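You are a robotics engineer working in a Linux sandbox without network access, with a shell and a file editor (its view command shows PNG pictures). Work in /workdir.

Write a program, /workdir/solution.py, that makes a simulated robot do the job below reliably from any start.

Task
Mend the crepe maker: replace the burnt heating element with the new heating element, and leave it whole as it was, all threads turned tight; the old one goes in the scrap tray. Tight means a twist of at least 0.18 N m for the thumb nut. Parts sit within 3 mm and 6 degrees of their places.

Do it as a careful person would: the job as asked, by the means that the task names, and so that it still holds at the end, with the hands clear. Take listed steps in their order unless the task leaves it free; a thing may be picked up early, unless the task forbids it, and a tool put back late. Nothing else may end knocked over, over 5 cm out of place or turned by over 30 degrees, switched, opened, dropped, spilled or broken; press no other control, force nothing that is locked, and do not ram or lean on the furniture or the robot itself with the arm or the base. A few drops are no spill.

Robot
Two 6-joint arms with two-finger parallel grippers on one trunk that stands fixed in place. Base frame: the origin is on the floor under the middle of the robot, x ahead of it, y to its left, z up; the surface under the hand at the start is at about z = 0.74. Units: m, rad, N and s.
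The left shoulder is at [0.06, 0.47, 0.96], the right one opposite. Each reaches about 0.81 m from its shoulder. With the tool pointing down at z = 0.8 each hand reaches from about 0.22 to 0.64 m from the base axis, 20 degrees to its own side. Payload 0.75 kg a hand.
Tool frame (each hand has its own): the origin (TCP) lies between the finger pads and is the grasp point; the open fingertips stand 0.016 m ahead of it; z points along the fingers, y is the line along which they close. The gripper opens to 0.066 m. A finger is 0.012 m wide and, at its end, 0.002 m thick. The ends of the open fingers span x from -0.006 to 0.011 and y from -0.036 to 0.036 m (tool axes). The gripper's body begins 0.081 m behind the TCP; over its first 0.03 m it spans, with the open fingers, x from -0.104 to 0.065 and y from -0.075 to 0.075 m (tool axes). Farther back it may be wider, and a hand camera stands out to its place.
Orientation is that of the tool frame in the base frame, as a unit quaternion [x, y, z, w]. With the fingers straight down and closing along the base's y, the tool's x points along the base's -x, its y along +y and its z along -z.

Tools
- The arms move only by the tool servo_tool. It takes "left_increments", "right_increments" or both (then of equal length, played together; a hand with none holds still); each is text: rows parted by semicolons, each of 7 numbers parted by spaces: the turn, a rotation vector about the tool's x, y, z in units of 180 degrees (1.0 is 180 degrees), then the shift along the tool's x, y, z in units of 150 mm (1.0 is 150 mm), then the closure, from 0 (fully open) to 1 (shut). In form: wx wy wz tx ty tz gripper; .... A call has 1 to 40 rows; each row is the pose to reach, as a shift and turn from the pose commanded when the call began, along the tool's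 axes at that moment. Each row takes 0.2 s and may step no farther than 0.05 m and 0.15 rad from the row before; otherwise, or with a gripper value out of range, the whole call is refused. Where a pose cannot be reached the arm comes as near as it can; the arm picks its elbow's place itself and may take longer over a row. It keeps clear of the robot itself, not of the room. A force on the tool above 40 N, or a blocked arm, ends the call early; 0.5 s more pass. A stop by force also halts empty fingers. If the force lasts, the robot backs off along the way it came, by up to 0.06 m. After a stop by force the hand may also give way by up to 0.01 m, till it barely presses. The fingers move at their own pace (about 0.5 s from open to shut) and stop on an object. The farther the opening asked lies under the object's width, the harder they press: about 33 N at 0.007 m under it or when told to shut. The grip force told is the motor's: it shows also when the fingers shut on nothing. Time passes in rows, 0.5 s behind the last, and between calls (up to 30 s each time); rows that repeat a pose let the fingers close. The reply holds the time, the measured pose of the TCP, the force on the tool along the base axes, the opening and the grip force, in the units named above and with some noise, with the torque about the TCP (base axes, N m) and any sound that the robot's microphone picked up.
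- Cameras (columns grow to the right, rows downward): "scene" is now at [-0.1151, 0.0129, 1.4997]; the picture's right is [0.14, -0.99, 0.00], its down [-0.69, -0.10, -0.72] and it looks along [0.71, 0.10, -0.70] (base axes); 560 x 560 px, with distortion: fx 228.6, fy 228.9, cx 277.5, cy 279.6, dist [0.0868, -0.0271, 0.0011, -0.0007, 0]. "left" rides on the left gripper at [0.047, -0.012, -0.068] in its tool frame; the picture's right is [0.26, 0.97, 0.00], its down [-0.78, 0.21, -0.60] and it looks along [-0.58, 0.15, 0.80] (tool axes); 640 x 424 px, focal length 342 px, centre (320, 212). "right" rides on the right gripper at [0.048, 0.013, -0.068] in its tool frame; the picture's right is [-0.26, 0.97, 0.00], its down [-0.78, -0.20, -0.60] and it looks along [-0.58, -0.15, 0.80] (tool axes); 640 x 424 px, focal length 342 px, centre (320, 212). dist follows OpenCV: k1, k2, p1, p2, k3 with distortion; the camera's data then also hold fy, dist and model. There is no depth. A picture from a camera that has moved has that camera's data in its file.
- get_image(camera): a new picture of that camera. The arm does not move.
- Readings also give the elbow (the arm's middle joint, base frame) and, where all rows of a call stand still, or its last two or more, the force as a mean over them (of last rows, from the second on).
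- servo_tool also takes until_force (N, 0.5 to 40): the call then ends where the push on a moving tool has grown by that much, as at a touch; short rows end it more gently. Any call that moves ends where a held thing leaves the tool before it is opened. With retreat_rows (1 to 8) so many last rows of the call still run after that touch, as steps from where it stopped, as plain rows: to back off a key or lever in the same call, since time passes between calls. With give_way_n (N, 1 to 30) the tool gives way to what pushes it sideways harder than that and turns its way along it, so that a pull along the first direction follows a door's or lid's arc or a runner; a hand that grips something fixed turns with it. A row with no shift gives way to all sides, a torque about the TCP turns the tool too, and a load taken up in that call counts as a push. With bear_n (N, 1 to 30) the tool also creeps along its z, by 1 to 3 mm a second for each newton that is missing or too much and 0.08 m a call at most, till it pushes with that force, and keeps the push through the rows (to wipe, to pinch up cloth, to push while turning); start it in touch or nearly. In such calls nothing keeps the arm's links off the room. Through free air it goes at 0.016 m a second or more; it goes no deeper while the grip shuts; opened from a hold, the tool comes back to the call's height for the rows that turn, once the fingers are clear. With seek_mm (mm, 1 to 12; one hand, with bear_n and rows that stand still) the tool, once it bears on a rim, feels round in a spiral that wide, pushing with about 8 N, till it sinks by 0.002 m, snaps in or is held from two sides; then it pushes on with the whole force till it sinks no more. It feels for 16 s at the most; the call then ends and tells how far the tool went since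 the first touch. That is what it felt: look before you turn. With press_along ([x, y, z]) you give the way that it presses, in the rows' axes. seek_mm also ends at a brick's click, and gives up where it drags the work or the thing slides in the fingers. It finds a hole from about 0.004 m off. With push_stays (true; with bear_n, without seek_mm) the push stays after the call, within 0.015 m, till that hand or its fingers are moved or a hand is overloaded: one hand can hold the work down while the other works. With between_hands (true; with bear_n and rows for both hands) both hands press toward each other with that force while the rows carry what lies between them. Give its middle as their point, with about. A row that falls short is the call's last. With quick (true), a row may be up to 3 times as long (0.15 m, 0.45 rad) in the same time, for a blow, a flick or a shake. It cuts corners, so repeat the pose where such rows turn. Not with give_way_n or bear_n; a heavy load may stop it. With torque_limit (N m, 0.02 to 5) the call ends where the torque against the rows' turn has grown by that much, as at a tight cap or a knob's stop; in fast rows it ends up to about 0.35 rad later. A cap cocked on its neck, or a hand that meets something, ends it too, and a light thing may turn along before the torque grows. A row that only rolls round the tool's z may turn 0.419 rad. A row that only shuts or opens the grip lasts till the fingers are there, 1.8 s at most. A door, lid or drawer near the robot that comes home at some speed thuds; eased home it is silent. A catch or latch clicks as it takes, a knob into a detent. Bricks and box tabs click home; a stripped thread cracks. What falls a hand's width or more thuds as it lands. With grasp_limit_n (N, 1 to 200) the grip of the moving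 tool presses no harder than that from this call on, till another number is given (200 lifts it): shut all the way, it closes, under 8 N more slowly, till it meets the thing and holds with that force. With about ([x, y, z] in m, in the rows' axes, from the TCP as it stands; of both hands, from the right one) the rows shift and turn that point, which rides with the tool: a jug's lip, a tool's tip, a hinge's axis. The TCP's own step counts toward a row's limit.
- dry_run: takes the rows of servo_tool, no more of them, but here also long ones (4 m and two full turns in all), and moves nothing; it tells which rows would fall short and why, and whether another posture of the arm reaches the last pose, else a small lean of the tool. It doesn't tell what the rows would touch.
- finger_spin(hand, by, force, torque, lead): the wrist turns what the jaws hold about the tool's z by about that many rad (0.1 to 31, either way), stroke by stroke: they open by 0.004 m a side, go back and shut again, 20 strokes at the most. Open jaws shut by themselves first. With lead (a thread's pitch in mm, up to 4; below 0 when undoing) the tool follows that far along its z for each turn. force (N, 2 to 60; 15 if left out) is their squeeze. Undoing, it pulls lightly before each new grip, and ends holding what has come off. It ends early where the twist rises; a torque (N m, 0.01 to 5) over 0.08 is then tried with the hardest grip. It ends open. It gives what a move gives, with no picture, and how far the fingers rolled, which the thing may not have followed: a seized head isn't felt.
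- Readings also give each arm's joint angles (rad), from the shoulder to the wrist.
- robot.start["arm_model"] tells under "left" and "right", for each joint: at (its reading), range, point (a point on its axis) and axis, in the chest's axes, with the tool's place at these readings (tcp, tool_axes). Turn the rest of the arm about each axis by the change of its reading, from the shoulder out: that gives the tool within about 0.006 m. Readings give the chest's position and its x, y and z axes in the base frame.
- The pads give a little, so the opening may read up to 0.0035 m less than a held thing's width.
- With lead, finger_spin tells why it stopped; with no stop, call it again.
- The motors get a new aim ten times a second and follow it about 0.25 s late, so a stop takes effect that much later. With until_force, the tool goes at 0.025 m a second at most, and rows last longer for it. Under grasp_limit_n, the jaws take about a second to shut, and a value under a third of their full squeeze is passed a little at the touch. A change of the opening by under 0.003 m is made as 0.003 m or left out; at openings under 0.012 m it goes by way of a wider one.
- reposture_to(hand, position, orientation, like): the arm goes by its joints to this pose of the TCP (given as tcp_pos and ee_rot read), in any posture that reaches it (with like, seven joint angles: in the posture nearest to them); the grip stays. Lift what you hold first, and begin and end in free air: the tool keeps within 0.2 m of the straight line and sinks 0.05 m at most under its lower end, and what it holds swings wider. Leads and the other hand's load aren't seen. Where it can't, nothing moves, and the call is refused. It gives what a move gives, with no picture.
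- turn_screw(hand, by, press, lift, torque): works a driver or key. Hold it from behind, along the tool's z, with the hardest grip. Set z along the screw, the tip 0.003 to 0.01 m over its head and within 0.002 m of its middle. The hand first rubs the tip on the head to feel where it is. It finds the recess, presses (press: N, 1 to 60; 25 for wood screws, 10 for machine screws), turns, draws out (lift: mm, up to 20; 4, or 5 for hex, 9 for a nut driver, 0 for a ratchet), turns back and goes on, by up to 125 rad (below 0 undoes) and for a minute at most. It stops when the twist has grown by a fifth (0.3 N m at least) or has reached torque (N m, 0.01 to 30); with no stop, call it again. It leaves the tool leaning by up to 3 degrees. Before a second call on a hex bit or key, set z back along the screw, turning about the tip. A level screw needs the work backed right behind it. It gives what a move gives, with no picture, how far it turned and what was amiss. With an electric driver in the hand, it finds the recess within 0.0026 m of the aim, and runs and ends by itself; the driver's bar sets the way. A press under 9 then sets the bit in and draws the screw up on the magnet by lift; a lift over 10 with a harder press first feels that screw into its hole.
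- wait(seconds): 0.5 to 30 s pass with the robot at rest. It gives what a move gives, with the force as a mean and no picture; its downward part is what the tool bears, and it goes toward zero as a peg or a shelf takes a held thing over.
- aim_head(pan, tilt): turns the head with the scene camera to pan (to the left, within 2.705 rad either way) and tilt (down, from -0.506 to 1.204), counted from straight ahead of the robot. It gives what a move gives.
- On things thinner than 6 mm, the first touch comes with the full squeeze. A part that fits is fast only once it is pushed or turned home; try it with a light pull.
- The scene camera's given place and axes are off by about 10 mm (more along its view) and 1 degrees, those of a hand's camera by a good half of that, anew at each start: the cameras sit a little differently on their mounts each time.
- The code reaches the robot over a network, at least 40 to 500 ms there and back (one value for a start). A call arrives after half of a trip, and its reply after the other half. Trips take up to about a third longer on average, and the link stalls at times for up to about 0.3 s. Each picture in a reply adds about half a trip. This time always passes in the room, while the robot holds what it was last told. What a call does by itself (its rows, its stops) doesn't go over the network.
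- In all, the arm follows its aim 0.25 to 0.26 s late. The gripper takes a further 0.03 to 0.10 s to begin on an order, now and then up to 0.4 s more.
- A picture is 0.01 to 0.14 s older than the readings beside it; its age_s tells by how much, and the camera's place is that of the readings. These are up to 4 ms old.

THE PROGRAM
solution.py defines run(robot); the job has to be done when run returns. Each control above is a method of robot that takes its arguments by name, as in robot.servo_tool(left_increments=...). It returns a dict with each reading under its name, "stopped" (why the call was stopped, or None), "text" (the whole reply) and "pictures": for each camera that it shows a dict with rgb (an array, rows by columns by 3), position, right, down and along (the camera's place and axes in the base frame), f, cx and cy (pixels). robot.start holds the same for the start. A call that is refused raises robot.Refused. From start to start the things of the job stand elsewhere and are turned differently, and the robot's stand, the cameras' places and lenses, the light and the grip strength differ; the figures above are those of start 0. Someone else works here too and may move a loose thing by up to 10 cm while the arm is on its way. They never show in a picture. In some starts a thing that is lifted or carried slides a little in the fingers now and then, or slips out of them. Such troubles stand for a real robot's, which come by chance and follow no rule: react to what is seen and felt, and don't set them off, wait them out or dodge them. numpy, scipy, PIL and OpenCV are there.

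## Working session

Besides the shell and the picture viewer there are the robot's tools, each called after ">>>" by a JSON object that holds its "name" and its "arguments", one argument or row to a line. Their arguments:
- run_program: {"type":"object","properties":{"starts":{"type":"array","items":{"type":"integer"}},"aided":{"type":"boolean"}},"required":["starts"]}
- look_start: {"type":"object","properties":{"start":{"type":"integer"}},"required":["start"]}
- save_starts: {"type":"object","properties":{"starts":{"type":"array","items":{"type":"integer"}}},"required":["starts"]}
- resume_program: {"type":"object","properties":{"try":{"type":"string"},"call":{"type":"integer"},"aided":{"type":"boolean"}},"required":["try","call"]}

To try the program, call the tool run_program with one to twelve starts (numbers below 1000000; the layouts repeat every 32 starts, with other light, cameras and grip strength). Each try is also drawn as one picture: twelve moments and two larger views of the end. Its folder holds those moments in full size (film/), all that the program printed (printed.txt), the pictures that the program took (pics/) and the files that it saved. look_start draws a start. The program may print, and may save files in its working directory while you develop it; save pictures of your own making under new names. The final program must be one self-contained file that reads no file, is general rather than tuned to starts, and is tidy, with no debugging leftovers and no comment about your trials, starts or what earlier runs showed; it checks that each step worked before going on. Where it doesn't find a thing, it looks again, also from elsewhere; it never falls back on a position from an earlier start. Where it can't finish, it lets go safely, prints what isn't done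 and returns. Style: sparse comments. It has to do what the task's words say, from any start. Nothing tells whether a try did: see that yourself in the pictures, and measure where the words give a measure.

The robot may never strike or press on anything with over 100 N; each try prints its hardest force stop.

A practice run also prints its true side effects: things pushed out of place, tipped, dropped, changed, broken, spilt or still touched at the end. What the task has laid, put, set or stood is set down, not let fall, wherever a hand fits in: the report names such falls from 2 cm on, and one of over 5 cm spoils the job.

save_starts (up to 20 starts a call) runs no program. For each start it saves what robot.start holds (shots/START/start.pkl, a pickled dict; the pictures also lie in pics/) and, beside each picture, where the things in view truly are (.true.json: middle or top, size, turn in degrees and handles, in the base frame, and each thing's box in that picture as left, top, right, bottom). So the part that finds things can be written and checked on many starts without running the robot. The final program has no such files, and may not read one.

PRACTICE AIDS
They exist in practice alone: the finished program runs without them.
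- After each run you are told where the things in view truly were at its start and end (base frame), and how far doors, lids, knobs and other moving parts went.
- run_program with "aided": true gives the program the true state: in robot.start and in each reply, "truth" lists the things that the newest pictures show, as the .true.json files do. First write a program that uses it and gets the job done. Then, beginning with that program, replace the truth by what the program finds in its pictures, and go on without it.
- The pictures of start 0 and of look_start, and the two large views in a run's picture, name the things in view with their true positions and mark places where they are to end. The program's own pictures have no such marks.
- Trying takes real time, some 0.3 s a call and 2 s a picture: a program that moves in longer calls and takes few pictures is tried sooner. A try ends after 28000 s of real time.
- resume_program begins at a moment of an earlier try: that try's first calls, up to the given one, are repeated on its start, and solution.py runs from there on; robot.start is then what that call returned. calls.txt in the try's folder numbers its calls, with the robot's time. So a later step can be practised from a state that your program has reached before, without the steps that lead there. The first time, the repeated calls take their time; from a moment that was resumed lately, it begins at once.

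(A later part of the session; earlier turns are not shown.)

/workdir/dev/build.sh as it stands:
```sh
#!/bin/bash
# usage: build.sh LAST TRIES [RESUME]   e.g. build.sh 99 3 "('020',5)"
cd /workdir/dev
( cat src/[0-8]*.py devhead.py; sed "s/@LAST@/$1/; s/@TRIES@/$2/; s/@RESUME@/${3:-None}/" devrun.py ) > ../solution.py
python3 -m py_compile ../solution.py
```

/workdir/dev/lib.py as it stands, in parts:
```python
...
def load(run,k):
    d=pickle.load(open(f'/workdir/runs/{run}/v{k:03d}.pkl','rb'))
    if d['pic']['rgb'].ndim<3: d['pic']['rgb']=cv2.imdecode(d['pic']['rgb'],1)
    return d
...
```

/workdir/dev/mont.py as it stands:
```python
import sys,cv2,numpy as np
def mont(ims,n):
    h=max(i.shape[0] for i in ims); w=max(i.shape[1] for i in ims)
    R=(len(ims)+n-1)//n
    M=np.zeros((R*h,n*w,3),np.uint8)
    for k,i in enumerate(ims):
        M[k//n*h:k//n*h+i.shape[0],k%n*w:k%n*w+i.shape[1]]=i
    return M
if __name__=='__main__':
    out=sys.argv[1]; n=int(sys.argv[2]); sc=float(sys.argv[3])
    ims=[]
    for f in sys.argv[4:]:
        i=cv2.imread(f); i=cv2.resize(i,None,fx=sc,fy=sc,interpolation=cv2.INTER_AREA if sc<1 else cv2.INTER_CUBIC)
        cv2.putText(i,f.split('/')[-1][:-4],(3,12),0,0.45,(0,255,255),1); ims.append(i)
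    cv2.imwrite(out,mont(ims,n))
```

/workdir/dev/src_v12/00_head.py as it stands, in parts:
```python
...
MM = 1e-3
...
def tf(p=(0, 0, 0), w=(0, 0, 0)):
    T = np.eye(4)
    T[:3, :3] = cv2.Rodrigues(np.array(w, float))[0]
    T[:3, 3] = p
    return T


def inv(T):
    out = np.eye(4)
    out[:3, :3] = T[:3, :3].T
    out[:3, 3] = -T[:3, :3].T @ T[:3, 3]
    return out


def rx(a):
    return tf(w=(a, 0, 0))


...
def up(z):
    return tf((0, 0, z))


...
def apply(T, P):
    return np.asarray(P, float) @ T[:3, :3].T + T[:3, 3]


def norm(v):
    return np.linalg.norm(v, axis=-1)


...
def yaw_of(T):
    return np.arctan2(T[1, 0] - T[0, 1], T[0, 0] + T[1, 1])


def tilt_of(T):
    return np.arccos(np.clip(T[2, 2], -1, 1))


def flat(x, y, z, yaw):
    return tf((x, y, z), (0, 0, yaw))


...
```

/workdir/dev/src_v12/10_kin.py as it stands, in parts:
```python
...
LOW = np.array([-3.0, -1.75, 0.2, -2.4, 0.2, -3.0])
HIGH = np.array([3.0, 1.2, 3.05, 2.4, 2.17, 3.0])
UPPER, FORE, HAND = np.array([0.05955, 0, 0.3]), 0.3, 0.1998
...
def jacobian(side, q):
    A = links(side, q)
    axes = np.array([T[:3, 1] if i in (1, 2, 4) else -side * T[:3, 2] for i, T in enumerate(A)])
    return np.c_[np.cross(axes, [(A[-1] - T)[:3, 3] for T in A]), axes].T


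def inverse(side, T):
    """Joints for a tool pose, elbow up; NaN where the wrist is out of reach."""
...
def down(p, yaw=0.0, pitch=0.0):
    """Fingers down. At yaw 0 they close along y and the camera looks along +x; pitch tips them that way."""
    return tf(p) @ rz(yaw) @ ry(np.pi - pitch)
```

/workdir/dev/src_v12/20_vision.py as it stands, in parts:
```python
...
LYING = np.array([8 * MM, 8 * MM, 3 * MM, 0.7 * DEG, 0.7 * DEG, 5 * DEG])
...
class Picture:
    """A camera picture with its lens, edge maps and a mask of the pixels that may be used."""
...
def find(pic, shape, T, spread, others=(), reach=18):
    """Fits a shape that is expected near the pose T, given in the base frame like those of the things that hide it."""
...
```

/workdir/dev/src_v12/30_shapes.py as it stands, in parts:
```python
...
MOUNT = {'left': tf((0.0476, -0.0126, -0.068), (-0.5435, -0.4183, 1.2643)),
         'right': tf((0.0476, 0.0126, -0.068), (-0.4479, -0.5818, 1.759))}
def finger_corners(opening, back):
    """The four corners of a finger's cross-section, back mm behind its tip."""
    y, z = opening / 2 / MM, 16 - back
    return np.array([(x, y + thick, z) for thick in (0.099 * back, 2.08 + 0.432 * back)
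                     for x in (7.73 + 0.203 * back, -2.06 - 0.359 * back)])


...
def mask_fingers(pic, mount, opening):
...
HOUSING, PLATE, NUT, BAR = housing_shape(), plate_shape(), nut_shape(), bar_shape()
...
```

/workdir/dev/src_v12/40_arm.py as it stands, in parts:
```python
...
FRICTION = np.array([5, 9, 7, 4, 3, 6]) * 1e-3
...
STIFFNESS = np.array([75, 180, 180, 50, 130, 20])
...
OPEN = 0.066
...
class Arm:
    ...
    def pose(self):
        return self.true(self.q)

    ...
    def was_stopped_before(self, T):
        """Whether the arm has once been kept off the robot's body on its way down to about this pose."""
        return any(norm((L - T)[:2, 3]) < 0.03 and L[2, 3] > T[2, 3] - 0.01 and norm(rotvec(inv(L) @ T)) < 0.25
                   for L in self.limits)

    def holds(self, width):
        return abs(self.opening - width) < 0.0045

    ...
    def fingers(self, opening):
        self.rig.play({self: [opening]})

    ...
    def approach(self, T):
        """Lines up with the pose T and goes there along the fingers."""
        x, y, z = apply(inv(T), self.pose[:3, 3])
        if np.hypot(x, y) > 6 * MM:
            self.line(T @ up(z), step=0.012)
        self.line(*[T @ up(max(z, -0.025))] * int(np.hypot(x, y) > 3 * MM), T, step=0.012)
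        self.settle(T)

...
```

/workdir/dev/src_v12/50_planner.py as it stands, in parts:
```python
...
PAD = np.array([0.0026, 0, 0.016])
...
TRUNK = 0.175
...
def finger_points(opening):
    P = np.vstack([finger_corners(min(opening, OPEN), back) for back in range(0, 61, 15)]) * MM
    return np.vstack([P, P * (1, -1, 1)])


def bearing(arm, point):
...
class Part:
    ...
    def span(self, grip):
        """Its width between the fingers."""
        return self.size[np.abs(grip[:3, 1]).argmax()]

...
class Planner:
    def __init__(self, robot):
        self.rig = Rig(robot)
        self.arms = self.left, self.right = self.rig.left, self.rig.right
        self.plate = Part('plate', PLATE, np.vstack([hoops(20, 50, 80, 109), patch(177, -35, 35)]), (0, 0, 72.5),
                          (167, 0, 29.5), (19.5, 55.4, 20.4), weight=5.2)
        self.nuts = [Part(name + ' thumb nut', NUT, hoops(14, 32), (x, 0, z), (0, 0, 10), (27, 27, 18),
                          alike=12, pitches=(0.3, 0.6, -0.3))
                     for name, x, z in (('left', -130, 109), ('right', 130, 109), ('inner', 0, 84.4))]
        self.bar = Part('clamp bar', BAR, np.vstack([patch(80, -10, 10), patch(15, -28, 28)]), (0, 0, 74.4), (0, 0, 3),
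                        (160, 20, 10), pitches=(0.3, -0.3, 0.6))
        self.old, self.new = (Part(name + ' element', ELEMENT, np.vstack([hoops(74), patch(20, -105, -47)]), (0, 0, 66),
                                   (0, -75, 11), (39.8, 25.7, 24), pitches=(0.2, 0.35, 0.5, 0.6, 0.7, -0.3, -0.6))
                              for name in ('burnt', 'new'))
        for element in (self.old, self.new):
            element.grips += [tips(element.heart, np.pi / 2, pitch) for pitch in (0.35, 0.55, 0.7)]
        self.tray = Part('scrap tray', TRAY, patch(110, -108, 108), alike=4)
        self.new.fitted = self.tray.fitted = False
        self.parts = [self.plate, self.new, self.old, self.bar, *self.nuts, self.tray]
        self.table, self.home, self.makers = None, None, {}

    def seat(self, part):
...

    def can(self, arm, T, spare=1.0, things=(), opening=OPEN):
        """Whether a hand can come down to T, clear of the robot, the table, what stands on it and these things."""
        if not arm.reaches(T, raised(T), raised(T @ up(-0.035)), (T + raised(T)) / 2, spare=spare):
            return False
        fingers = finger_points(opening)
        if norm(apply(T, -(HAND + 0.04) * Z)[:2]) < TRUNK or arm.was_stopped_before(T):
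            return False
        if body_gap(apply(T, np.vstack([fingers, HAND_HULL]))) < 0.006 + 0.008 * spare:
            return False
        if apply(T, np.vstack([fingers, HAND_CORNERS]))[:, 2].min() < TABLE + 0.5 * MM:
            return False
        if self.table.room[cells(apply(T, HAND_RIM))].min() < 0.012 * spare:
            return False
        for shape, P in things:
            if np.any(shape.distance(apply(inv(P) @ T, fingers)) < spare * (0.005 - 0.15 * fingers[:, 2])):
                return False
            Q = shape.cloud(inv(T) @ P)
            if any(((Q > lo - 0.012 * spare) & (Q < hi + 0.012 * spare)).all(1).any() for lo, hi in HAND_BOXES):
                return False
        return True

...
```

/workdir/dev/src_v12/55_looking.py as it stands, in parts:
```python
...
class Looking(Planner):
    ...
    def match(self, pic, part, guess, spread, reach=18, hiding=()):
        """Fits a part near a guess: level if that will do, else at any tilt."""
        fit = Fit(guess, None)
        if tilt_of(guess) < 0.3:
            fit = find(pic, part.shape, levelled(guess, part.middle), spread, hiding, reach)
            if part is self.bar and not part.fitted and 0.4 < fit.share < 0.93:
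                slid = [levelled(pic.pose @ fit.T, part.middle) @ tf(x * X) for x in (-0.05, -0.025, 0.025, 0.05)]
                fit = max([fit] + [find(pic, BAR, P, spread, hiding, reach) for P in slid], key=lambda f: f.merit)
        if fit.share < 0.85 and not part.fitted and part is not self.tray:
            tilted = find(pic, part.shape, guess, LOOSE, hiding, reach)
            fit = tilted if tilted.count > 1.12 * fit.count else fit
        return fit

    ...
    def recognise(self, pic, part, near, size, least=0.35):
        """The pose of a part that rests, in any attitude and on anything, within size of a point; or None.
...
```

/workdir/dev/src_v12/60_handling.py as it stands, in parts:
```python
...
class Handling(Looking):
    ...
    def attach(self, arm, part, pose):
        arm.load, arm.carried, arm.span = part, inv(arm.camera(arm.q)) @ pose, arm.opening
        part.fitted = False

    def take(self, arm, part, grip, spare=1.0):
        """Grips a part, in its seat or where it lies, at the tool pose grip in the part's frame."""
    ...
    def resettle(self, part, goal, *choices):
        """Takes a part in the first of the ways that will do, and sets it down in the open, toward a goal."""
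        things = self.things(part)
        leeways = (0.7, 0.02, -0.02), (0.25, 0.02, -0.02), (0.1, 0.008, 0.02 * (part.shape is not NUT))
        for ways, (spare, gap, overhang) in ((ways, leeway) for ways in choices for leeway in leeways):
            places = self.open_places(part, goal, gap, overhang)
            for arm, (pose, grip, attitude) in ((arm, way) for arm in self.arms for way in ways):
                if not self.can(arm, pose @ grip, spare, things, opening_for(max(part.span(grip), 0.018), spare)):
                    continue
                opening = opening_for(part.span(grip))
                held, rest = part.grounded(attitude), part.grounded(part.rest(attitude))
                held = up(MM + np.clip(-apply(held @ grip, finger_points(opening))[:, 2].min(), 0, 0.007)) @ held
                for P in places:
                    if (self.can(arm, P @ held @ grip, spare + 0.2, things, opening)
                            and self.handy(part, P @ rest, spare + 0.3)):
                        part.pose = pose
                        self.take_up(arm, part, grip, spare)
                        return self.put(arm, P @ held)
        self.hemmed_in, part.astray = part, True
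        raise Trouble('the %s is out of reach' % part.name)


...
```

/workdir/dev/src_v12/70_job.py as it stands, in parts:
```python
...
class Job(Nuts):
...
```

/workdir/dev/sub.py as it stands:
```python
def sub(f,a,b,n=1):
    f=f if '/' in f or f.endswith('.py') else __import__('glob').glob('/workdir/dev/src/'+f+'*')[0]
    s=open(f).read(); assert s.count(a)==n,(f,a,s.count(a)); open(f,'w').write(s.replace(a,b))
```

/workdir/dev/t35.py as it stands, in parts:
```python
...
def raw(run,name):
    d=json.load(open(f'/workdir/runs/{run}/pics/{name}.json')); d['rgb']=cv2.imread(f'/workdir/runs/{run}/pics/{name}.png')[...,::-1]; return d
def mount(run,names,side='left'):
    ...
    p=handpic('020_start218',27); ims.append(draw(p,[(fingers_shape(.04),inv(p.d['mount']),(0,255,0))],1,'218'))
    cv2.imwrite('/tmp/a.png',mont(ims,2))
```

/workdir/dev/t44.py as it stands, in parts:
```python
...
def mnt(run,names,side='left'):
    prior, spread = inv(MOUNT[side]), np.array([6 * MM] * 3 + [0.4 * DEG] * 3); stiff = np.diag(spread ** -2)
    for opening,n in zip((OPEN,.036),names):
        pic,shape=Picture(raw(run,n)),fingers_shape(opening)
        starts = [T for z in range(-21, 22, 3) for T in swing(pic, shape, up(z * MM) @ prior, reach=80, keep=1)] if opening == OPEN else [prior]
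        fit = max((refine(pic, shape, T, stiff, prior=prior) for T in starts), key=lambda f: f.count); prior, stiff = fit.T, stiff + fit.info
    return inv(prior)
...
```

>>> {"name": "run_program", "arguments": {
  "starts": [352,355,357,360,362,365,366,369,371,375,378,383],
  "aided": false
}}

```text
start 352: the program ran to its end; ended at 1147 s after 583 calls; force stops 0; side effects: none; picture: runs/032_start352/film.png
truly, at the start (base frame, m): crepe maker housing middle [0.451, 0.2, 0.801], turned -79.0 degrees; heating element middle [0.361, -0.095, 0.752], turned -8.0 degrees; crepe plate middle [0.451, 0.2, 0.834], turned -79.0 degrees; thumb nut middle [0.427, 0.328, 0.858], turned -79.0 degrees; thumb nut middle [0.475, 0.072, 0.858], turned -79.0 degrees; maker scrap top [0.6, -0.17, 0.744], turned -90.0 degrees; scrap tray middle [0.6, -0.17, 0.751], turned -90.0 degrees
truly, at the end (base frame, m): crepe maker housing middle [0.448, 0.2, 0.801], turned -76.0 degrees; crepe plate middle [0.447, 0.199, 0.834], turned -76.0 degrees; thumb nut middle [0.417, 0.327, 0.858], turned 27.0 degrees; thumb nut middle [0.478, 0.074, 0.858], turned 166.0 degrees; burnt heating element middle [0.605, -0.165, 0.756], turned -104.0 degrees; maker scrap top [0.604, -0.17, 0.744], turned -90.0 degrees; strawberry crepe roll middle [0.365, -0.965, 0.75], turned 0.0 degrees
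Done.

start 355: the program ran to its end; ended at 1302 s after 601 calls; force stops 0; side effects: none; picture: runs/032_start355/film.png
truly, at the start (base frame, m): crepe maker housing middle [0.476, 0.076, 0.801], turned -87.0 degrees; heating element middle [0.35, -0.212, 0.752], turned -178.0 degrees; crepe plate middle [0.476, 0.076, 0.834], turned -87.0 degrees; thumb nut middle [0.468, 0.206, 0.858], turned -87.0 degrees; thumb nut middle [0.483, -0.054, 0.858], turned -87.0 degrees; maker scrap top [0.6, -0.27, 0.744], turned -90.0 degrees; leaflet middle [0.747, 0.119, 0.873], turned -88.0 degrees; scrap tray middle [0.6, -0.27, 0.751], turned -90.0 degrees
truly, at the end (base frame, m): crepe maker housing middle [0.481, 0.081, 0.801], turned -85.0 degrees; crepe plate middle [0.481, 0.08, 0.834], turned -85.0 degrees; thumb nut middle [0.471, 0.21, 0.858], turned 89.0 degrees; thumb nut middle [0.492, -0.049, 0.858], turned 8.0 degrees; burnt heating element middle [0.602, -0.266, 0.756], turned -134.0 degrees; maker scrap top [0.6, -0.27, 0.744], turned -90.0 degrees
Done.

start 357: the program ran to its end; ended at 773 s after 384 calls; force stops 0; side effects: none; picture: runs/032_start357/film.png
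truly, at the start (base frame, m): crepe maker housing middle [0.464, 0.188, 0.801], turned -131.0 degrees; heating element middle [0.339, -0.25, 0.752], turned 156.0 degrees; crepe plate middle [0.464, 0.188, 0.834], turned -131.0 degrees; thumb nut middle [0.549, 0.286, 0.858], turned -131.0 degrees; thumb nut middle [0.378, 0.09, 0.858], turned -131.0 degrees; maker scrap top [0.6, -0.17, 0.744], turned -90.0 degrees; scrap tray middle [0.6, -0.17, 0.751], turned -90.0 degrees
truly, at the end (base frame, m): crepe maker housing middle [0.456, 0.193, 0.801], turned -132.0 degrees; heating element middle [0.452, 0.196, 0.818], turned -132.0 degrees; clamp bar middle [0.626, 0.531, 0.75], turned 177.0 degrees; crepe plate middle [0.355, -0.25, 0.761], turned -89.0 degrees; thumb nut middle [0.365, 0.337, 0.749], turned 137.0 degrees; thumb nut middle [0.608, 0.399, 0.749], turned 174.0 degrees; thumb nut middle [0.429, 0.438, 0.749], turned 157.0 degrees; burnt heating element middle [0.406, 0.456, 0.752], turned -91.0 degrees; maker scrap top [0.6, -0.17, 0.744], turned -90.0 degrees; strawberry crepe roll middle [0.365, -0.965, 0.75], turned 0.0 degrees
put the clamp bar back: the clamp bar has slipped out of the fingers
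put the clamp bar back: the fingers have come down on something
put the clamp bar back: the fingers have come down on something
put the clamp bar back: the fingers have come down on something
put the clamp bar back: the fingers have come down on something
put the clamp bar back: the fingers have come down on something
put the clamp bar back: the fingers have come down on something
put the clamp bar back: the fingers have come down on something
Not done: put the clamp bar back; screw the inner thumb nut tight; put the plate back; screw the left thumb nut tight; screw the right thumb nut tight; lay the burnt element in the scrap tray; slide the maker back

start 360: the program ran to its end; ended at 1067 s after 557 calls; force stops 0; side effects: none; picture: runs/032_start360/film.png
truly, at the start (base frame, m): crepe maker housing middle [0.454, 0.227, 0.801], turned -82.0 degrees; heating element middle [0.341, -0.048, 0.752], turned -84.0 degrees; crepe plate middle [0.454, 0.227, 0.834], turned -82.0 degrees; thumb nut middle [0.436, 0.355, 0.858], turned -82.0 degrees; thumb nut middle [0.473, 0.098, 0.858], turned -82.0 degrees; maker scrap top [0.6, -0.27, 0.744], turned -90.0 degrees; scrap tray middle [0.6, -0.27, 0.751], turned -90.0 degrees
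truly, at the end (base frame, m): crepe maker housing middle [0.454, 0.237, 0.801], turned -77.0 degrees; crepe plate middle [0.454, 0.236, 0.834], turned -77.0 degrees; thumb nut middle [0.426, 0.364, 0.858], turned 104.0 degrees; thumb nut middle [0.482, 0.11, 0.858], turned -37.0 degrees; burnt heating element middle [0.602, -0.266, 0.756], turned -135.0 degrees; maker scrap top [0.6, -0.27, 0.744], turned -90.0 degrees
Done.

start 362: the program ran to its end; ended at 1457 s after 664 calls; force stops 0; side effects: none; picture: runs/032_start362/film.png
truly, at the start (base frame, m): crepe maker housing middle [0.48, 0.059, 0.801], turned -94.0 degrees; heating element middle [0.343, -0.233, 0.752], turned -27.0 degrees; crepe plate middle [0.48, 0.059, 0.834], turned -94.0 degrees; thumb nut middle [0.489, 0.189, 0.858], turned -94.0 degrees; thumb nut middle [0.47, -0.07, 0.858], turned -94.0 degrees; maker scrap top [0.6, -0.32, 0.744], turned -90.0 degrees
truly, at the end (base frame, m): crepe maker housing middle [0.485, 0.069, 0.801], turned -95.0 degrees; crepe plate middle [0.485, 0.069, 0.834], turned -95.0 degrees; thumb nut middle [0.498, 0.198, 0.858], turned 38.0 degrees; thumb nut middle [0.473, -0.061, 0.858], turned -170.0 degrees; burnt heating element middle [0.601, -0.315, 0.756], turned -134.0 degrees; maker scrap top [0.6, -0.32, 0.744], turned -90.0 degrees
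screw the inner thumb nut tight: the inner thumb nut has slipped out of the fingers
Done.

start 365: the program ran to its end; ended at 1154 s after 626 calls; force stops 0; side effects: none; picture: runs/032_start365/film.png
truly, at the start (base frame, m): crepe maker housing middle [0.427, 0.055, 0.801], turned -71.0 degrees; heating element middle [0.367, -0.446, 0.752], turned 107.0 degrees; crepe plate middle [0.427, 0.055, 0.834], turned -71.0 degrees; thumb nut middle [0.385, 0.178, 0.858], turned -71.0 degrees; thumb nut middle [0.47, -0.068, 0.858], turned -71.0 degrees; maker scrap top [0.6, -0.37, 0.744], turned -90.0 degrees; scrap tray middle [0.6, -0.37, 0.751], turned -90.0 degrees; leaflet middle [0.712, 0.087, 0.873], turned -92.0 degrees
truly, at the end (base frame, m): crepe maker housing middle [0.421, 0.073, 0.801], turned -74.0 degrees; crepe plate middle [0.422, 0.074, 0.834], turned -74.0 degrees; thumb nut middle [0.386, 0.198, 0.858], turned 91.0 degrees; thumb nut middle [0.456, -0.053, 0.858], turned -126.0 degrees; burnt heating element middle [0.602, -0.365, 0.756], turned -149.0 degrees; maker scrap top [0.6, -0.37, 0.744], turned -90.0 degrees
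screw the inner thumb nut tight: the inner thumb nut is not where it was
Done.

start 366: the program ran to its end; ended at 1214 s after 588 calls; force stops 0; side effects: none; picture: runs/032_start366/film.png
truly, at the start (base frame, m): crepe maker housing middle [0.469, 0.214, 0.801], turned -83.0 degrees; heating element middle [0.368, -0.388, 0.752], turned -85.0 degrees; crepe plate middle [0.469, 0.214, 0.834], turned -83.0 degrees; thumb nut middle [0.454, 0.343, 0.858], turned -83.0 degrees; thumb nut middle [0.484, 0.085, 0.858], turned -83.0 degrees; maker scrap top [0.6, -0.27, 0.744], turned -90.0 degrees; scrap tray middle [0.6, -0.27, 0.751], turned -90.0 degrees
truly, at the end (base frame, m): crepe maker housing middle [0.467, 0.215, 0.801], turned -78.0 degrees; crepe plate middle [0.468, 0.215, 0.834], turned -78.0 degrees; thumb nut middle [0.44, 0.342, 0.858], turned 84.0 degrees; thumb nut middle [0.495, 0.088, 0.858], turned -130.0 degrees; burnt heating element middle [0.602, -0.264, 0.756], turned -134.0 degrees; maker scrap top [0.6, -0.27, 0.744], turned -90.0 degrees
take the right thumb nut off: the right thumb nut has slipped out of the fingers
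pull the burnt element out: the burnt element has slipped out of the fingers
Done.

start 369: the program ran to its end; ended at 1354 s after 686 calls; force stops 0; side effects: none; picture: runs/032_start369/film.png
truly, at the start (base frame, m): crepe maker housing middle [0.51, 0.134, 0.801], turned -50.0 degrees; heating element middle [0.411, -0.187, 0.752], turned -51.0 degrees; crepe plate middle [0.51, 0.134, 0.834], turned -50.0 degrees; thumb nut middle [0.427, 0.233, 0.858], turned -50.0 degrees; thumb nut middle [0.594, 0.034, 0.858], turned -50.0 degrees; maker scrap top [0.65, -0.32, 0.744], turned -90.0 degrees
truly, at the end (base frame, m): crepe maker housing middle [0.507, 0.141, 0.801], turned -48.0 degrees; crepe plate middle [0.509, 0.141, 0.834], turned -48.0 degrees; thumb nut middle [0.42, 0.238, 0.858], turned 120.0 degrees; thumb nut middle [0.595, 0.045, 0.858], turned -111.0 degrees; burnt heating element middle [0.651, -0.314, 0.756], turned -119.0 degrees; maker scrap top [0.65, -0.32, 0.744], turned -90.0 degrees
plug the new element in: the new element is not down in its seat
Done.

start 371: the program ran to its end; ended at 1350 s after 597 calls; force stops 0; side effects: none; picture: runs/032_start371/film.png
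truly, at the start (base frame, m): crepe maker housing middle [0.466, 0.191, 0.801], turned -62.0 degrees; heating element middle [0.366, -0.191, 0.752], turned 68.0 degrees; crepe plate middle [0.466, 0.191, 0.834], turned -62.0 degrees; thumb nut middle [0.405, 0.306, 0.858], turned -62.0 degrees; thumb nut middle [0.526, 0.076, 0.858], turned -62.0 degrees; maker scrap top [0.6, -0.22, 0.744], turned -90.0 degrees
truly, at the end (base frame, m): crepe maker housing middle [0.454, 0.195, 0.801], turned -63.0 degrees; crepe plate middle [0.455, 0.194, 0.834], turned -62.0 degrees; thumb nut middle [0.395, 0.311, 0.858], turned 82.0 degrees; thumb nut middle [0.514, 0.079, 0.858], turned -112.0 degrees; burnt heating element middle [0.596, -0.221, 0.756], turned -120.0 degrees; maker scrap top [0.6, -0.22, 0.744], turned -90.0 degrees; strawberry crepe roll middle [0.365, -1.015, 0.75], turned 0.0 degrees
Done.

start 375: the program ran to its end; ended at 1234 s after 545 calls; force stops 0; side effects: none; picture: runs/032_start375/film.png
truly, at the start (base frame, m): crepe maker housing middle [0.421, 0.274, 0.801], turned -96.0 degrees; heating element middle [0.342, -0.189, 0.752], turned 34.0 degrees; crepe plate middle [0.421, 0.274, 0.834], turned -96.0 degrees; thumb nut middle [0.434, 0.403, 0.858], turned -96.0 degrees; thumb nut middle [0.408, 0.144, 0.858], turned -96.0 degrees; maker scrap top [0.6, -0.17, 0.744], turned -90.0 degrees
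truly, at the end (base frame, m): crepe maker housing middle [0.416, 0.275, 0.801], turned -96.0 degrees; crepe plate middle [0.417, 0.275, 0.834], turned -96.0 degrees; thumb nut middle [0.431, 0.404, 0.858], turned 76.0 degrees; thumb nut middle [0.402, 0.146, 0.858], turned -140.0 degrees; burnt heating element middle [0.605, -0.169, 0.756], turned -105.0 degrees; maker scrap top [0.6, -0.17, 0.744], turned -90.0 degrees; strawberry crepe roll middle [0.365, -0.965, 0.75], turned 0.0 degrees
Done.

start 378: the program ran to its end; ended at 1098 s after 593 calls; force stops 0; side effects: none; picture: runs/032_start378/film.png
truly, at the start (base frame, m): crepe maker housing middle [0.499, 0.111, 0.801], turned -74.0 degrees; heating element middle [0.38, -0.169, 0.752], turned 3.0 degrees; crepe plate middle [0.499, 0.111, 0.834], turned -74.0 degrees; thumb nut middle [0.463, 0.236, 0.858], turned -74.0 degrees; thumb nut middle [0.535, -0.013, 0.858], turned -74.0 degrees; maker scrap top [0.6, -0.37, 0.744], turned -90.0 degrees
truly, at the end (base frame, m): crepe maker housing middle [0.488, 0.126, 0.801], turned -71.0 degrees; crepe plate middle [0.487, 0.125, 0.834], turned -71.0 degrees; thumb nut middle [0.446, 0.249, 0.858], turned 123.0 degrees; thumb nut middle [0.529, 0.003, 0.858], turned -107.0 degrees; burnt heating element middle [0.606, -0.367, 0.756], turned -149.0 degrees; maker scrap top [0.6, -0.37, 0.744], turned -90.0 degrees
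put the clamp bar back: the clamp bar is not where it was
Done.

start 383: the program ran to its end; ended at 1001 s after 426 calls; force stops 0; side effects: none; picture: runs/032_start383/film.png
truly, at the start (base frame, m): crepe maker housing middle [0.555, 0.282, 0.801], turned -120.0 degrees; heating element middle [0.429, -0.1, 0.752], turned -173.0 degrees; crepe plate middle [0.555, 0.282, 0.834], turned -120.0 degrees; thumb nut middle [0.621, 0.394, 0.858], turned -120.0 degrees; thumb nut middle [0.49, 0.17, 0.858], turned -120.0 degrees; maker scrap top [0.7, -0.17, 0.744], turned -90.0 degrees
truly, at the end (base frame, m): crepe maker housing middle [0.464, 0.241, 0.801], turned -94.0 degrees; heating element middle [0.486, 0.582, 0.752], turned 92.0 degrees; clamp bar middle [0.438, 0.245, 0.819], turned -94.0 degrees; crepe plate middle [0.464, -0.201, 0.761], turned -83.0 degrees; thumb nut middle [0.419, 0.757, 0.749], turned -139.0 degrees; thumb nut middle [0.513, 0.504, 0.75], turned -134.0 degrees; thumb nut middle [0.499, 0.726, 0.749], turned -149.0 degrees; burnt heating element middle [0.457, 0.241, 0.818], turned -94.0 degrees; maker scrap top [0.7, -0.17, 0.744], turned -90.0 degrees
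take the left thumb nut off: the left thumb nut has slipped out of the fingers
take the left thumb nut off: the left thumb nut has slipped out of the fingers
take the left thumb nut off: the left thumb nut cannot be set upright
take the clamp bar off: the clamp bar has slipped out of the fingers
take the clamp bar off: the fingers have come down on something
take the clamp bar off: the fingers have come down on something
take the clamp bar off: the fingers have come down on something
take the clamp bar off: the fingers have come down on something
take the clamp bar off: the fingers have come down on something
take the clamp bar off: the fingers have come down on something
take the clamp bar off: the fingers have come down on something
Not done: take the clamp bar off; pull the burnt element out; plug the new element in; put the clamp bar back; screw the inner thumb nut tight; put the plate back; screw the left thumb nut tight; screw the right thumb nut tight; lay the burnt element in the scrap tray; slide the maker back
```

```bash
cd /workdir/dev; for s in 357 383; do ls ../runs/032_start$s/pics | grep png | tail -1; done; python3 - <<'EOF'
from t35 import *
ims=[]
for run in ('032_start357','032_start383'):
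    names=sorted(f[:-4] for f in os.listdir(f'/workdir/runs/{run}/pics') if f.endswith('png'))
    for n in names[-24:-4]:
        im=cv2.resize(np.ascontiguousarray(raw(run,n)['rgb'][...,::-1]),(300,199)); cv2.putText(im,run[-3:]+' '+n,(5,18),0,.55,(0,255,255),2); ims.append(im)
cv2.imwrite('/tmp/a.png',mont(ims,5))
EOF
tail -45 ../runs/032_start357/calls.txt | tr '\n' ';'; echo; tail -45 ../runs/032_start383/calls.txt | tr '\n' ';'
```

```text
423_left.png
472_left.png
340 671.0 s servo_tool;341 672.0 s servo_tool;342 675.0 s servo_tool;343 677.5 s servo_tool;344 677.6 s get_image;345 688.6 s servo_tool;346 688.6 s get_image;347 695.6 s servo_tool;348 695.7 s get_image;349 697.4 s servo_tool;350 697.5 s get_image;351 699.0 s servo_tool;352 699.1 s get_image;353 700.8 s servo_tool;354 702.4 s servo_tool;355 703.4 s servo_tool;356 706.4 s servo_tool;357 708.9 s servo_tool;358 709.0 s get_image;359 720.6 s servo_tool;360 720.6 s get_image;361 727.4 s servo_tool;362 727.5 s get_image;363 729.3 s servo_tool;364 729.3 s get_image;365 730.8 s servo_tool;366 730.9 s get_image;367 732.8 s servo_tool;368 733.8 s servo_tool;369 736.8 s servo_tool;370 739.4 s servo_tool;371 739.5 s get_image;372 750.8 s servo_tool;373 750.8 s get_image;374 757.5 s servo_tool;375 757.6 s get_image;376 759.3 s servo_tool;377 759.4 s get_image;378 760.9 s servo_tool;379 761.0 s get_image;380 762.4 s servo_tool;381 764.2 s servo_tool;382 765.2 s servo_tool;383 768.1 s servo_tool;384 773.3 s servo_tool;
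382 878.7 s servo_tool;383 880.6 s servo_tool;384 883.2 s servo_tool;385 883.3 s get_image;386 895.0 s servo_tool;387 895.1 s get_image;388 901.5 s servo_tool;389 901.6 s get_image;390 903.9 s servo_tool;391 903.9 s get_image;392 906.0 s servo_tool;393 907.0 s servo_tool;394 909.1 s servo_tool;395 911.7 s servo_tool;396 911.8 s get_image;397 923.7 s servo_tool;398 923.8 s get_image;399 930.2 s servo_tool;400 930.3 s get_image;401 932.5 s servo_tool;402 932.6 s get_image;403 934.6 s servo_tool;404 935.6 s servo_tool;405 937.7 s servo_tool;406 940.3 s servo_tool;407 940.4 s get_image;408 953.7 s servo_tool;409 953.8 s get_image;410 960.5 s servo_tool;411 960.6 s get_image;412 963.0 s servo_tool;413 964.0 s servo_tool;414 966.2 s servo_tool;415 968.8 s servo_tool;416 968.9 s get_image;417 981.4 s servo_tool;418 981.5 s get_image;419 988.0 s servo_tool;420 988.1 s get_image;421 990.4 s servo_tool;422 990.5 s get_image;423 992.6 s servo_tool;424 993.5 s servo_tool;425 995.5 s servo_tool;426 1001.1 s servo_tool;
```

View /tmp/a.png

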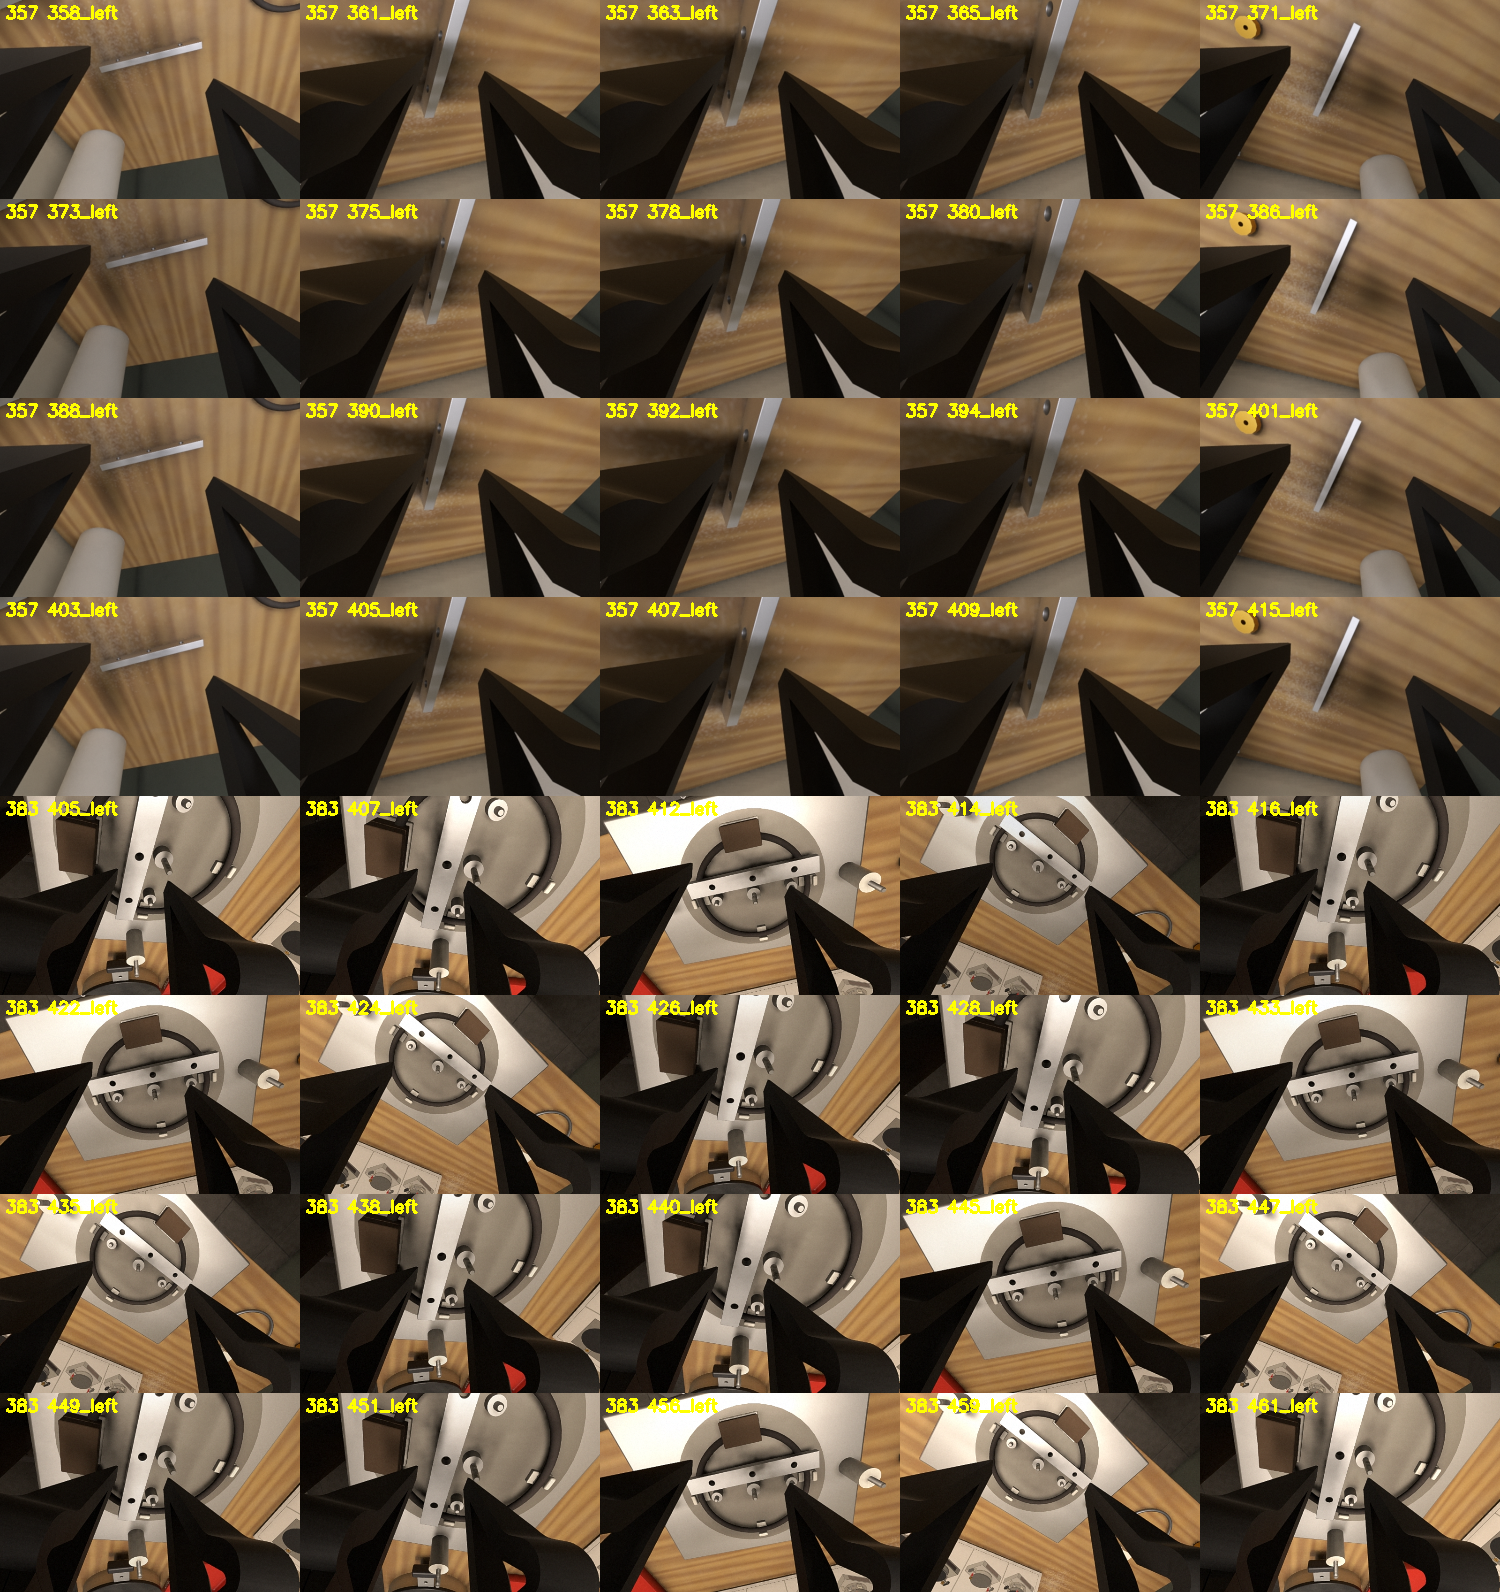

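```bash
cd /workdir/dev; cat > t47.py <<'EOF'
from t35 import *
def bound(q):
    J=jacobian(1,q); return np.abs(np.linalg.inv(J.T)[2])@(FRICTION*STIFFNESS), np.linalg.inv(J.T)[2]*(FRICTION*STIFFNESS)
for run,ns in (('032_start357',(358,361,363,365,375,378,380)),('032_start383',(405,407))):
    for n in ns:
        T=Picture(raw(run,'%d_left'%n)).pose@inv(MOUNT['left']); q=inverse(1,T); qg=inverse(1,T@up(.038))
        print(run,n,np.round(T[:3,3]*1e3),'tilt %.2f'%tilt_of(T),np.round(qg,2),bound(qg))
for p in((.35,.5,.765),(.45,.25,.85),(.55,.45,.765)): print(p,bound(inverse(1,down(p))))
print(LOW,HIGH)
EOF
python3 t47.py; grep -n "settle\|\.approach(" src/*.py
```

```text
032_start357 358 [607. 479. 932.] tilt 3.07 [-0.    0.72  1.03 -0.05  1.34  1.02] (np.float64(4.837469600360179), array([-0.    , -1.2559, -2.4862,  0.0069,  1.0704, -0.0181]))
032_start357 361 [632. 507. 817.] tilt 2.72 [ 0.05  0.96  1.02 -0.46  1.1   0.18] (np.float64(3.7844209896659486), array([ 0.    , -2.8679, -0.0832,  0.0818,  0.6425, -0.109 ]))
032_start357 363 [639. 511. 796.] tilt 2.68 [ 0.05  1.    1.02 -0.52  1.03  0.21] (np.float64(4.267726494889916), array([-0.    , -3.1408,  0.352 ,  0.0978,  0.5624, -0.1147]))
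032_start357 365 [654. 508. 793.] tilt 2.61 [ 0.07  1.09  0.88 -0.58  1.11  0.23] (np.float64(4.514529592934308), array([-0.    , -3.2222,  0.6106,  0.0811,  0.49  , -0.1106]))
032_start357 375 [629. 507. 811.] tilt 2.74 [ 0.05  0.97  1.02 -0.45  1.12  0.17] (np.float64(3.7338722858783004), array([ 0.    , -2.9192,  0.0015,  0.0758,  0.6338, -0.1036]))
032_start357 378 [636. 510. 793.] tilt 2.67 [ 0.06  1.01  1.02 -0.54  1.06  0.23] (np.float64(4.376952616456848), array([ 0.    , -3.1904,  0.4344,  0.0931,  0.545 , -0.1141]))
032_start357 380 [652. 509. 789.] tilt 2.58 [ 0.08  1.09  0.88 -0.62  1.12  0.25] (np.float64(4.682399825699869), array([-0.    , -3.2974,  0.7265,  0.0818,  0.4642, -0.1125]))
032_start383 405 [435. 249. 877.] tilt 3.06 [ 0.54  0.42  1.76 -0.03  0.88 -0.97] (np.float64(5.197937694490783), array([ 0.    , -3.0317, -1.0778,  0.0131,  1.063 , -0.0123]))
032_start383 407 [435. 248. 869.] tilt 3.09 [ 0.52  0.49  1.67  0.04  1.03 -1.04] (np.float64(4.968925816064991), array([-0.    , -2.9498, -0.9779, -0.0136,  1.0119,  0.0158]))
(0.35, 0.5, 0.765) (np.float64(6.934968379559647), array([-0.    , -5.5069, -0.0781, -0.    ,  1.3499,  0.    ]))
(0.45, 0.25, 0.85) (np.float64(4.969408871729002), array([ 0.    , -2.6914, -1.2448,  0.    ,  1.0332, -0.    ]))
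(0.55, 0.45, 0.765) (np.float64(4.134546848300002), array([ 0.    , -3.2591, -0.0693, -0.    ,  0.8061,  0.    ]))
[-3.   -1.75  0.2  -2.4   0.2  -3.  ] [3.   1.2  3.05 2.4  2.17 3.  ]
src/40_arm.py:277:    def settle(self, T, tolerance=1.8 * MM):
src/40_arm.py:292:        self.settle(T)
src/60_handling.py:33:        arm.approach(part.pose @ grip)
src/60_handling.py:120:        self.resettle(part, places[0], self.pinches(part))
src/60_handling.py:176:                self.resettle(part, part.park, self.turnings(part, part.pose), self.pinches(part))
src/60_handling.py:178:                self.resettle(part, part.park, self.pinches(part))
src/60_handling.py:242:    def resettle(self, part, goal, *choices):
src/70_job.py:84:        arm.approach(M @ grip)
src/70_job.py:183:            for hover in (arm.line, arm.settle):
src/70_job.py:190:            arm.approach(plate.pose @ grip)
```

```bash
cd /workdir/dev; grep -nE "^(TRACKED|LYING|LOOSE|HELD|ROUGH|FAR|FIXED)" src/*.py; sed -n '/^def find/,/^def /p;/^def levelled/,/^def /p' src/[012]*.py | head -50; cat > t48.py <<'EOF'
from t44 import *
import pickle
run='032_start357'; L=sorted(f[:-4] for f in os.listdir(f'/workdir/runs/{run}/pics') if f.endswith('left.png')); m=mnt(run,L[1:3])
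class R: start=pickle.load(open('/workdir/shots/13/start.pkl','rb'))
job=Job(R); bar=job.bar; bar.fitted=False
def P_(n,op):
    pic=Picture(raw(run,'%d_left'%n)); mask_fingers(pic,m,op); pic.pose=pic.pose@inv(MOUNT['left'])@m; return pic
def show(t,P,f=None): print(t,np.round(apply(P,bar.middle)*1e3),'xaxis',np.round(P[:3,0],2),'tilt %.0f'%np.degrees(tilt_of(P)),f and '%.2f %d'%(f.share,f.count))
for ns in((358,361,363,365),(373,375,378,380),(388,390,392,394)):
  P0=job.recognise(P_(ns[0],.066),bar,np.array([.626,.531,.74]),.035,.6); show('found',P0)
  for mode in('old','new'):
    P=P0
    for n in ns[1:]:
        pic=P_(n,.034)
        if mode=='old': f=job.match(pic,bar,P,LYING,40)
        else: f=find(pic,BAR,P,LYING[[0,2,1,3,5,4]],(),40)
        P=pic.pose@f.T; show('  %s %d'%(mode,n),P,f)
EOF
timeout 100 python3 t48.py
```

```text
src/20_vision.py:6:TRACKED = np.array([4 * MM] * 3 + [1 * DEG] * 3)
src/20_vision.py:7:ROUGH = np.array([15 * MM] * 3 + [4 * DEG] * 3)
src/20_vision.py:8:FAR = np.array([20 * MM, 20 * MM, 8 * MM, 1 * DEG, 1 * DEG, 5 * DEG])
src/20_vision.py:9:LYING = np.array([8 * MM, 8 * MM, 3 * MM, 0.7 * DEG, 0.7 * DEG, 5 * DEG])
src/20_vision.py:10:HELD = np.array([3 * MM] * 3 + [4 * DEG] * 3)
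src/20_vision.py:11:LOOSE = np.array([10 * MM] * 3 + [12 * DEG] * 3)
src/20_vision.py:12:FIXED = np.full(6, 1e-5)
def levelled(T, point):
    """The level pose that leaves a point of a thing where it is."""
    return flat(*apply(T, point), yaw_of(T)) @ tf(-point)


def blend(A, B, t):
def find(pic, shape, T, spread, others=(), reach=18):
    """Fits a shape that is expected near the pose T, given in the base frame like those of the things that hide it."""
    back = inv(pic.pose)
    T, others = back @ T, [(other, back @ P) for other, P in others]
    steps = np.arange(-(reach // 40), reach // 40 + 1)
    starts = [T] + swing(pic, shape, T, others, reach, 0.06 * steps, 1 + 0.045 * steps, keep=len(steps) + 1)
    return max((refine(pic, shape, S, spread, others, prior=T) for S in starts), key=lambda f: f.count)


def scan(pic, shape, poses, size, blur, keep=6, face_on=0.0):
found [635. 543. 755.] xaxis [ 0.99 -0.06  0.1 ] tilt 114 None
  old 361 [642. 537. 745.] xaxis [ 0.99 -0.1   0.11] tilt 116 0.99 242
  old 363 [654. 536. 745.] xaxis [ 0.99 -0.11  0.11] tilt 120 0.95 247
  old 365 [656. 541. 740.] xaxis [ 0.99 -0.11  0.1 ] tilt 124 0.98 237
  new 361 [649. 535. 747.] xaxis [ 0.99 -0.09  0.09] tilt 116 0.98 248
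  new 363 [657. 536. 745.] xaxis [ 0.99 -0.1   0.08] tilt 119 0.94 246
  new 365 [668. 539. 742.] xaxis [ 0.99 -0.1   0.08] tilt 121 0.73 187
found [636. 542. 755.] xaxis [ 1.   -0.06  0.08] tilt 114 None
  old 375 [660. 535. 747.] xaxis [ 0.98 -0.12  0.14] tilt 117 0.90 265
  old 378 [666. 536. 744.] xaxis [ 0.99 -0.11  0.1 ] tilt 121 0.94 277
  old 380 [673. 540. 742.] xaxis [ 0.99 -0.12  0.11] tilt 126 0.91 247
  new 375 [646. 537. 746.] xaxis [ 0.99 -0.08  0.07] tilt 117 0.98 256
  new 378 [654. 538. 742.] xaxis [ 0.99 -0.09  0.07] tilt 121 0.98 261
  new 380 [658. 541. 741.] xaxis [ 0.99 -0.1   0.07] tilt 121 0.62 155
found [635. 543. 754.] xaxis [ 0.99 -0.06  0.09] tilt 114 None
  old 390 [641. 536. 746.] xaxis [ 0.99 -0.1   0.11] tilt 115 0.99 234
  old 392 [660. 536. 746.] xaxis [ 0.99 -0.12  0.12] tilt 120 0.92 256
  old 394 [670. 539. 742.] xaxis [ 0.99 -0.12  0.11] tilt 124 0.90 236
  new 390 [642. 535. 747.] xaxis [ 0.99 -0.09  0.08] tilt 115 0.99 233
  new 392 [649. 537. 744.] xaxis [ 0.99 -0.09  0.07] tilt 119 0.97 251
  new 394 [654. 541. 741.] xaxis [ 0.99 -0.09  0.07] tilt 122 0.95 224
```

```bash
cd /workdir/dev; python3 - <<'EOF'
from sub import sub
sub('55','''        """Fits a part near a guess: level if that will do, else at any tilt."""''','''        """Fits a part near a guess: level, or a bar on its edge, if that will do, else at any tilt."""''')
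sub('55','''        if fit.share < 0.85 and not part.fitted and part is not self.tray:
''','''        elif part is self.bar and abs(guess[2, 0]) < 0.2 and abs(guess[2, 1]) > 0.75:
            edge = flat(*apply(guess, part.middle), yaw_of(guess)) @ rx(np.sign(guess[2, 1]) * np.pi / 2)
            fit = find(pic, BAR, edge @ tf(-part.middle), spread[[0, 2, 1, 3, 5, 4]], hiding, reach)
        if fit.share < 0.85 and not part.fitted and part is not self.tray:
''')
sub('50','''    P = np.vstack([finger_corners(min(opening, OPEN), back) for back in range(0, 61, 15)]) * MM
    return np.vstack([P, P * (1, -1, 1)])
''','''    P = np.vstack([finger_corners(min(opening, OPEN), back) for back in range(0, 61, 15)]) * MM
    P = np.vstack([P, *np.linspace(P[:12:2], P[1:12:2], 4)[1:3]])
    return np.vstack([P, P * (1, -1, 1)])
''')
sub('50','''        self.table, self.home, self.makers = None, None, {}
''','''        self.table, self.home, self.makers, self.blocked = None, None, {}, []
''')
sub('50','''        if norm(apply(T, -(HAND + 0.04) * Z)[:2]) < TRUNK or arm.was_stopped_before(T):
''','''        if norm(apply(T, -(HAND + 0.04) * Z)[:2]) < TRUNK or arm.was_stopped_before(T) or self.was_blocked(T):
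''')
sub('50','''    def can(self, arm, T''','''    def was_blocked(self, T):
        """Whether fingers have met something on their way to where they stand at T."""
        return any(norm(apply(B - T, PAD)) < 0.018 and abs(B[:3, 1] @ T[:3, 1]) > 0.93 for B in self.blocked)

    def can(self, arm, T''')
sub('60','''        part.fitted = False

    def take(''','''        part.fitted, self.blocked = False, []

    def take(''')
sub('60','''        arm.approach(part.pose @ grip)
        arm.fingers(0)
        if not arm.holds(part.span(grip)):
''','''        try:
            arm.approach(part.pose @ grip)
        except Trouble:
            if part.astray and part is not self.plate:
                self.blocked.append(part.pose @ grip)
            raise
        arm.fingers(0)
        if not arm.holds(part.span(grip)):
''')
sub('60','''        self.hemmed_in, part.astray = part, True
''','''        self.hemmed_in, self.blocked, part.astray = None if self.blocked else part, [], True
''')
EOF
sed -i "s/for mode in('old','new')/for mode in('old',)/" t48.py; ./build.sh 99 8; cat lib.py | head -8; timeout 100 python3 t48.py
```

```text
import glob, pickle, json, sys, os, time
sys.path.insert(0,'/workdir/dev')
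from mont import mont
for _f in sorted(glob.glob('/workdir/dev/src/*.py')): exec(compile(open(_f).read(),_f,'exec'))
np.set_printoptions(precision=4, suppress=True, linewidth=200)
def load(run,k):
    d=pickle.load(open(f'/workdir/runs/{run}/v{k:03d}.pkl','rb'))
    if d['pic']['rgb'].ndim<3: d['pic']['rgb']=cv2.imdecode(d['pic']['rgb'],1)
found [635. 543. 755.] xaxis [ 0.99 -0.06  0.1 ] tilt 114 None
  old 361 [637. 527. 755.] xaxis [ 1.   -0.05  0.  ] tilt 91 0.87 211
  old 363 [637. 525. 755.] xaxis [ 1.   -0.05 -0.  ] tilt 91 0.85 205
  old 365 [635. 525. 755.] xaxis [ 1.   -0.04  0.01] tilt 91 0.83 184
found [636. 542. 755.] xaxis [ 1.   -0.06  0.08] tilt 114 None
  old 375 [637. 527. 755.] xaxis [ 1.   -0.05  0.01] tilt 91 0.87 220
  old 378 [636. 525. 754.] xaxis [ 1.   -0.05  0.  ] tilt 91 0.84 212
  old 380 [637. 524. 755.] xaxis [ 1.   -0.04 -0.  ] tilt 91 0.84 190
found [635. 543. 754.] xaxis [ 0.99 -0.06  0.09] tilt 114 None
  old 390 [637. 527. 755.] xaxis [ 1.   -0.05  0.  ] tilt 91 0.91 210
  old 392 [637. 525. 755.] xaxis [ 1.   -0.04 -0.  ] tilt 91 0.84 207
  old 394 [636. 525. 755.] xaxis [ 1.   -0.04  0.  ] tilt 91 0.84 186
```

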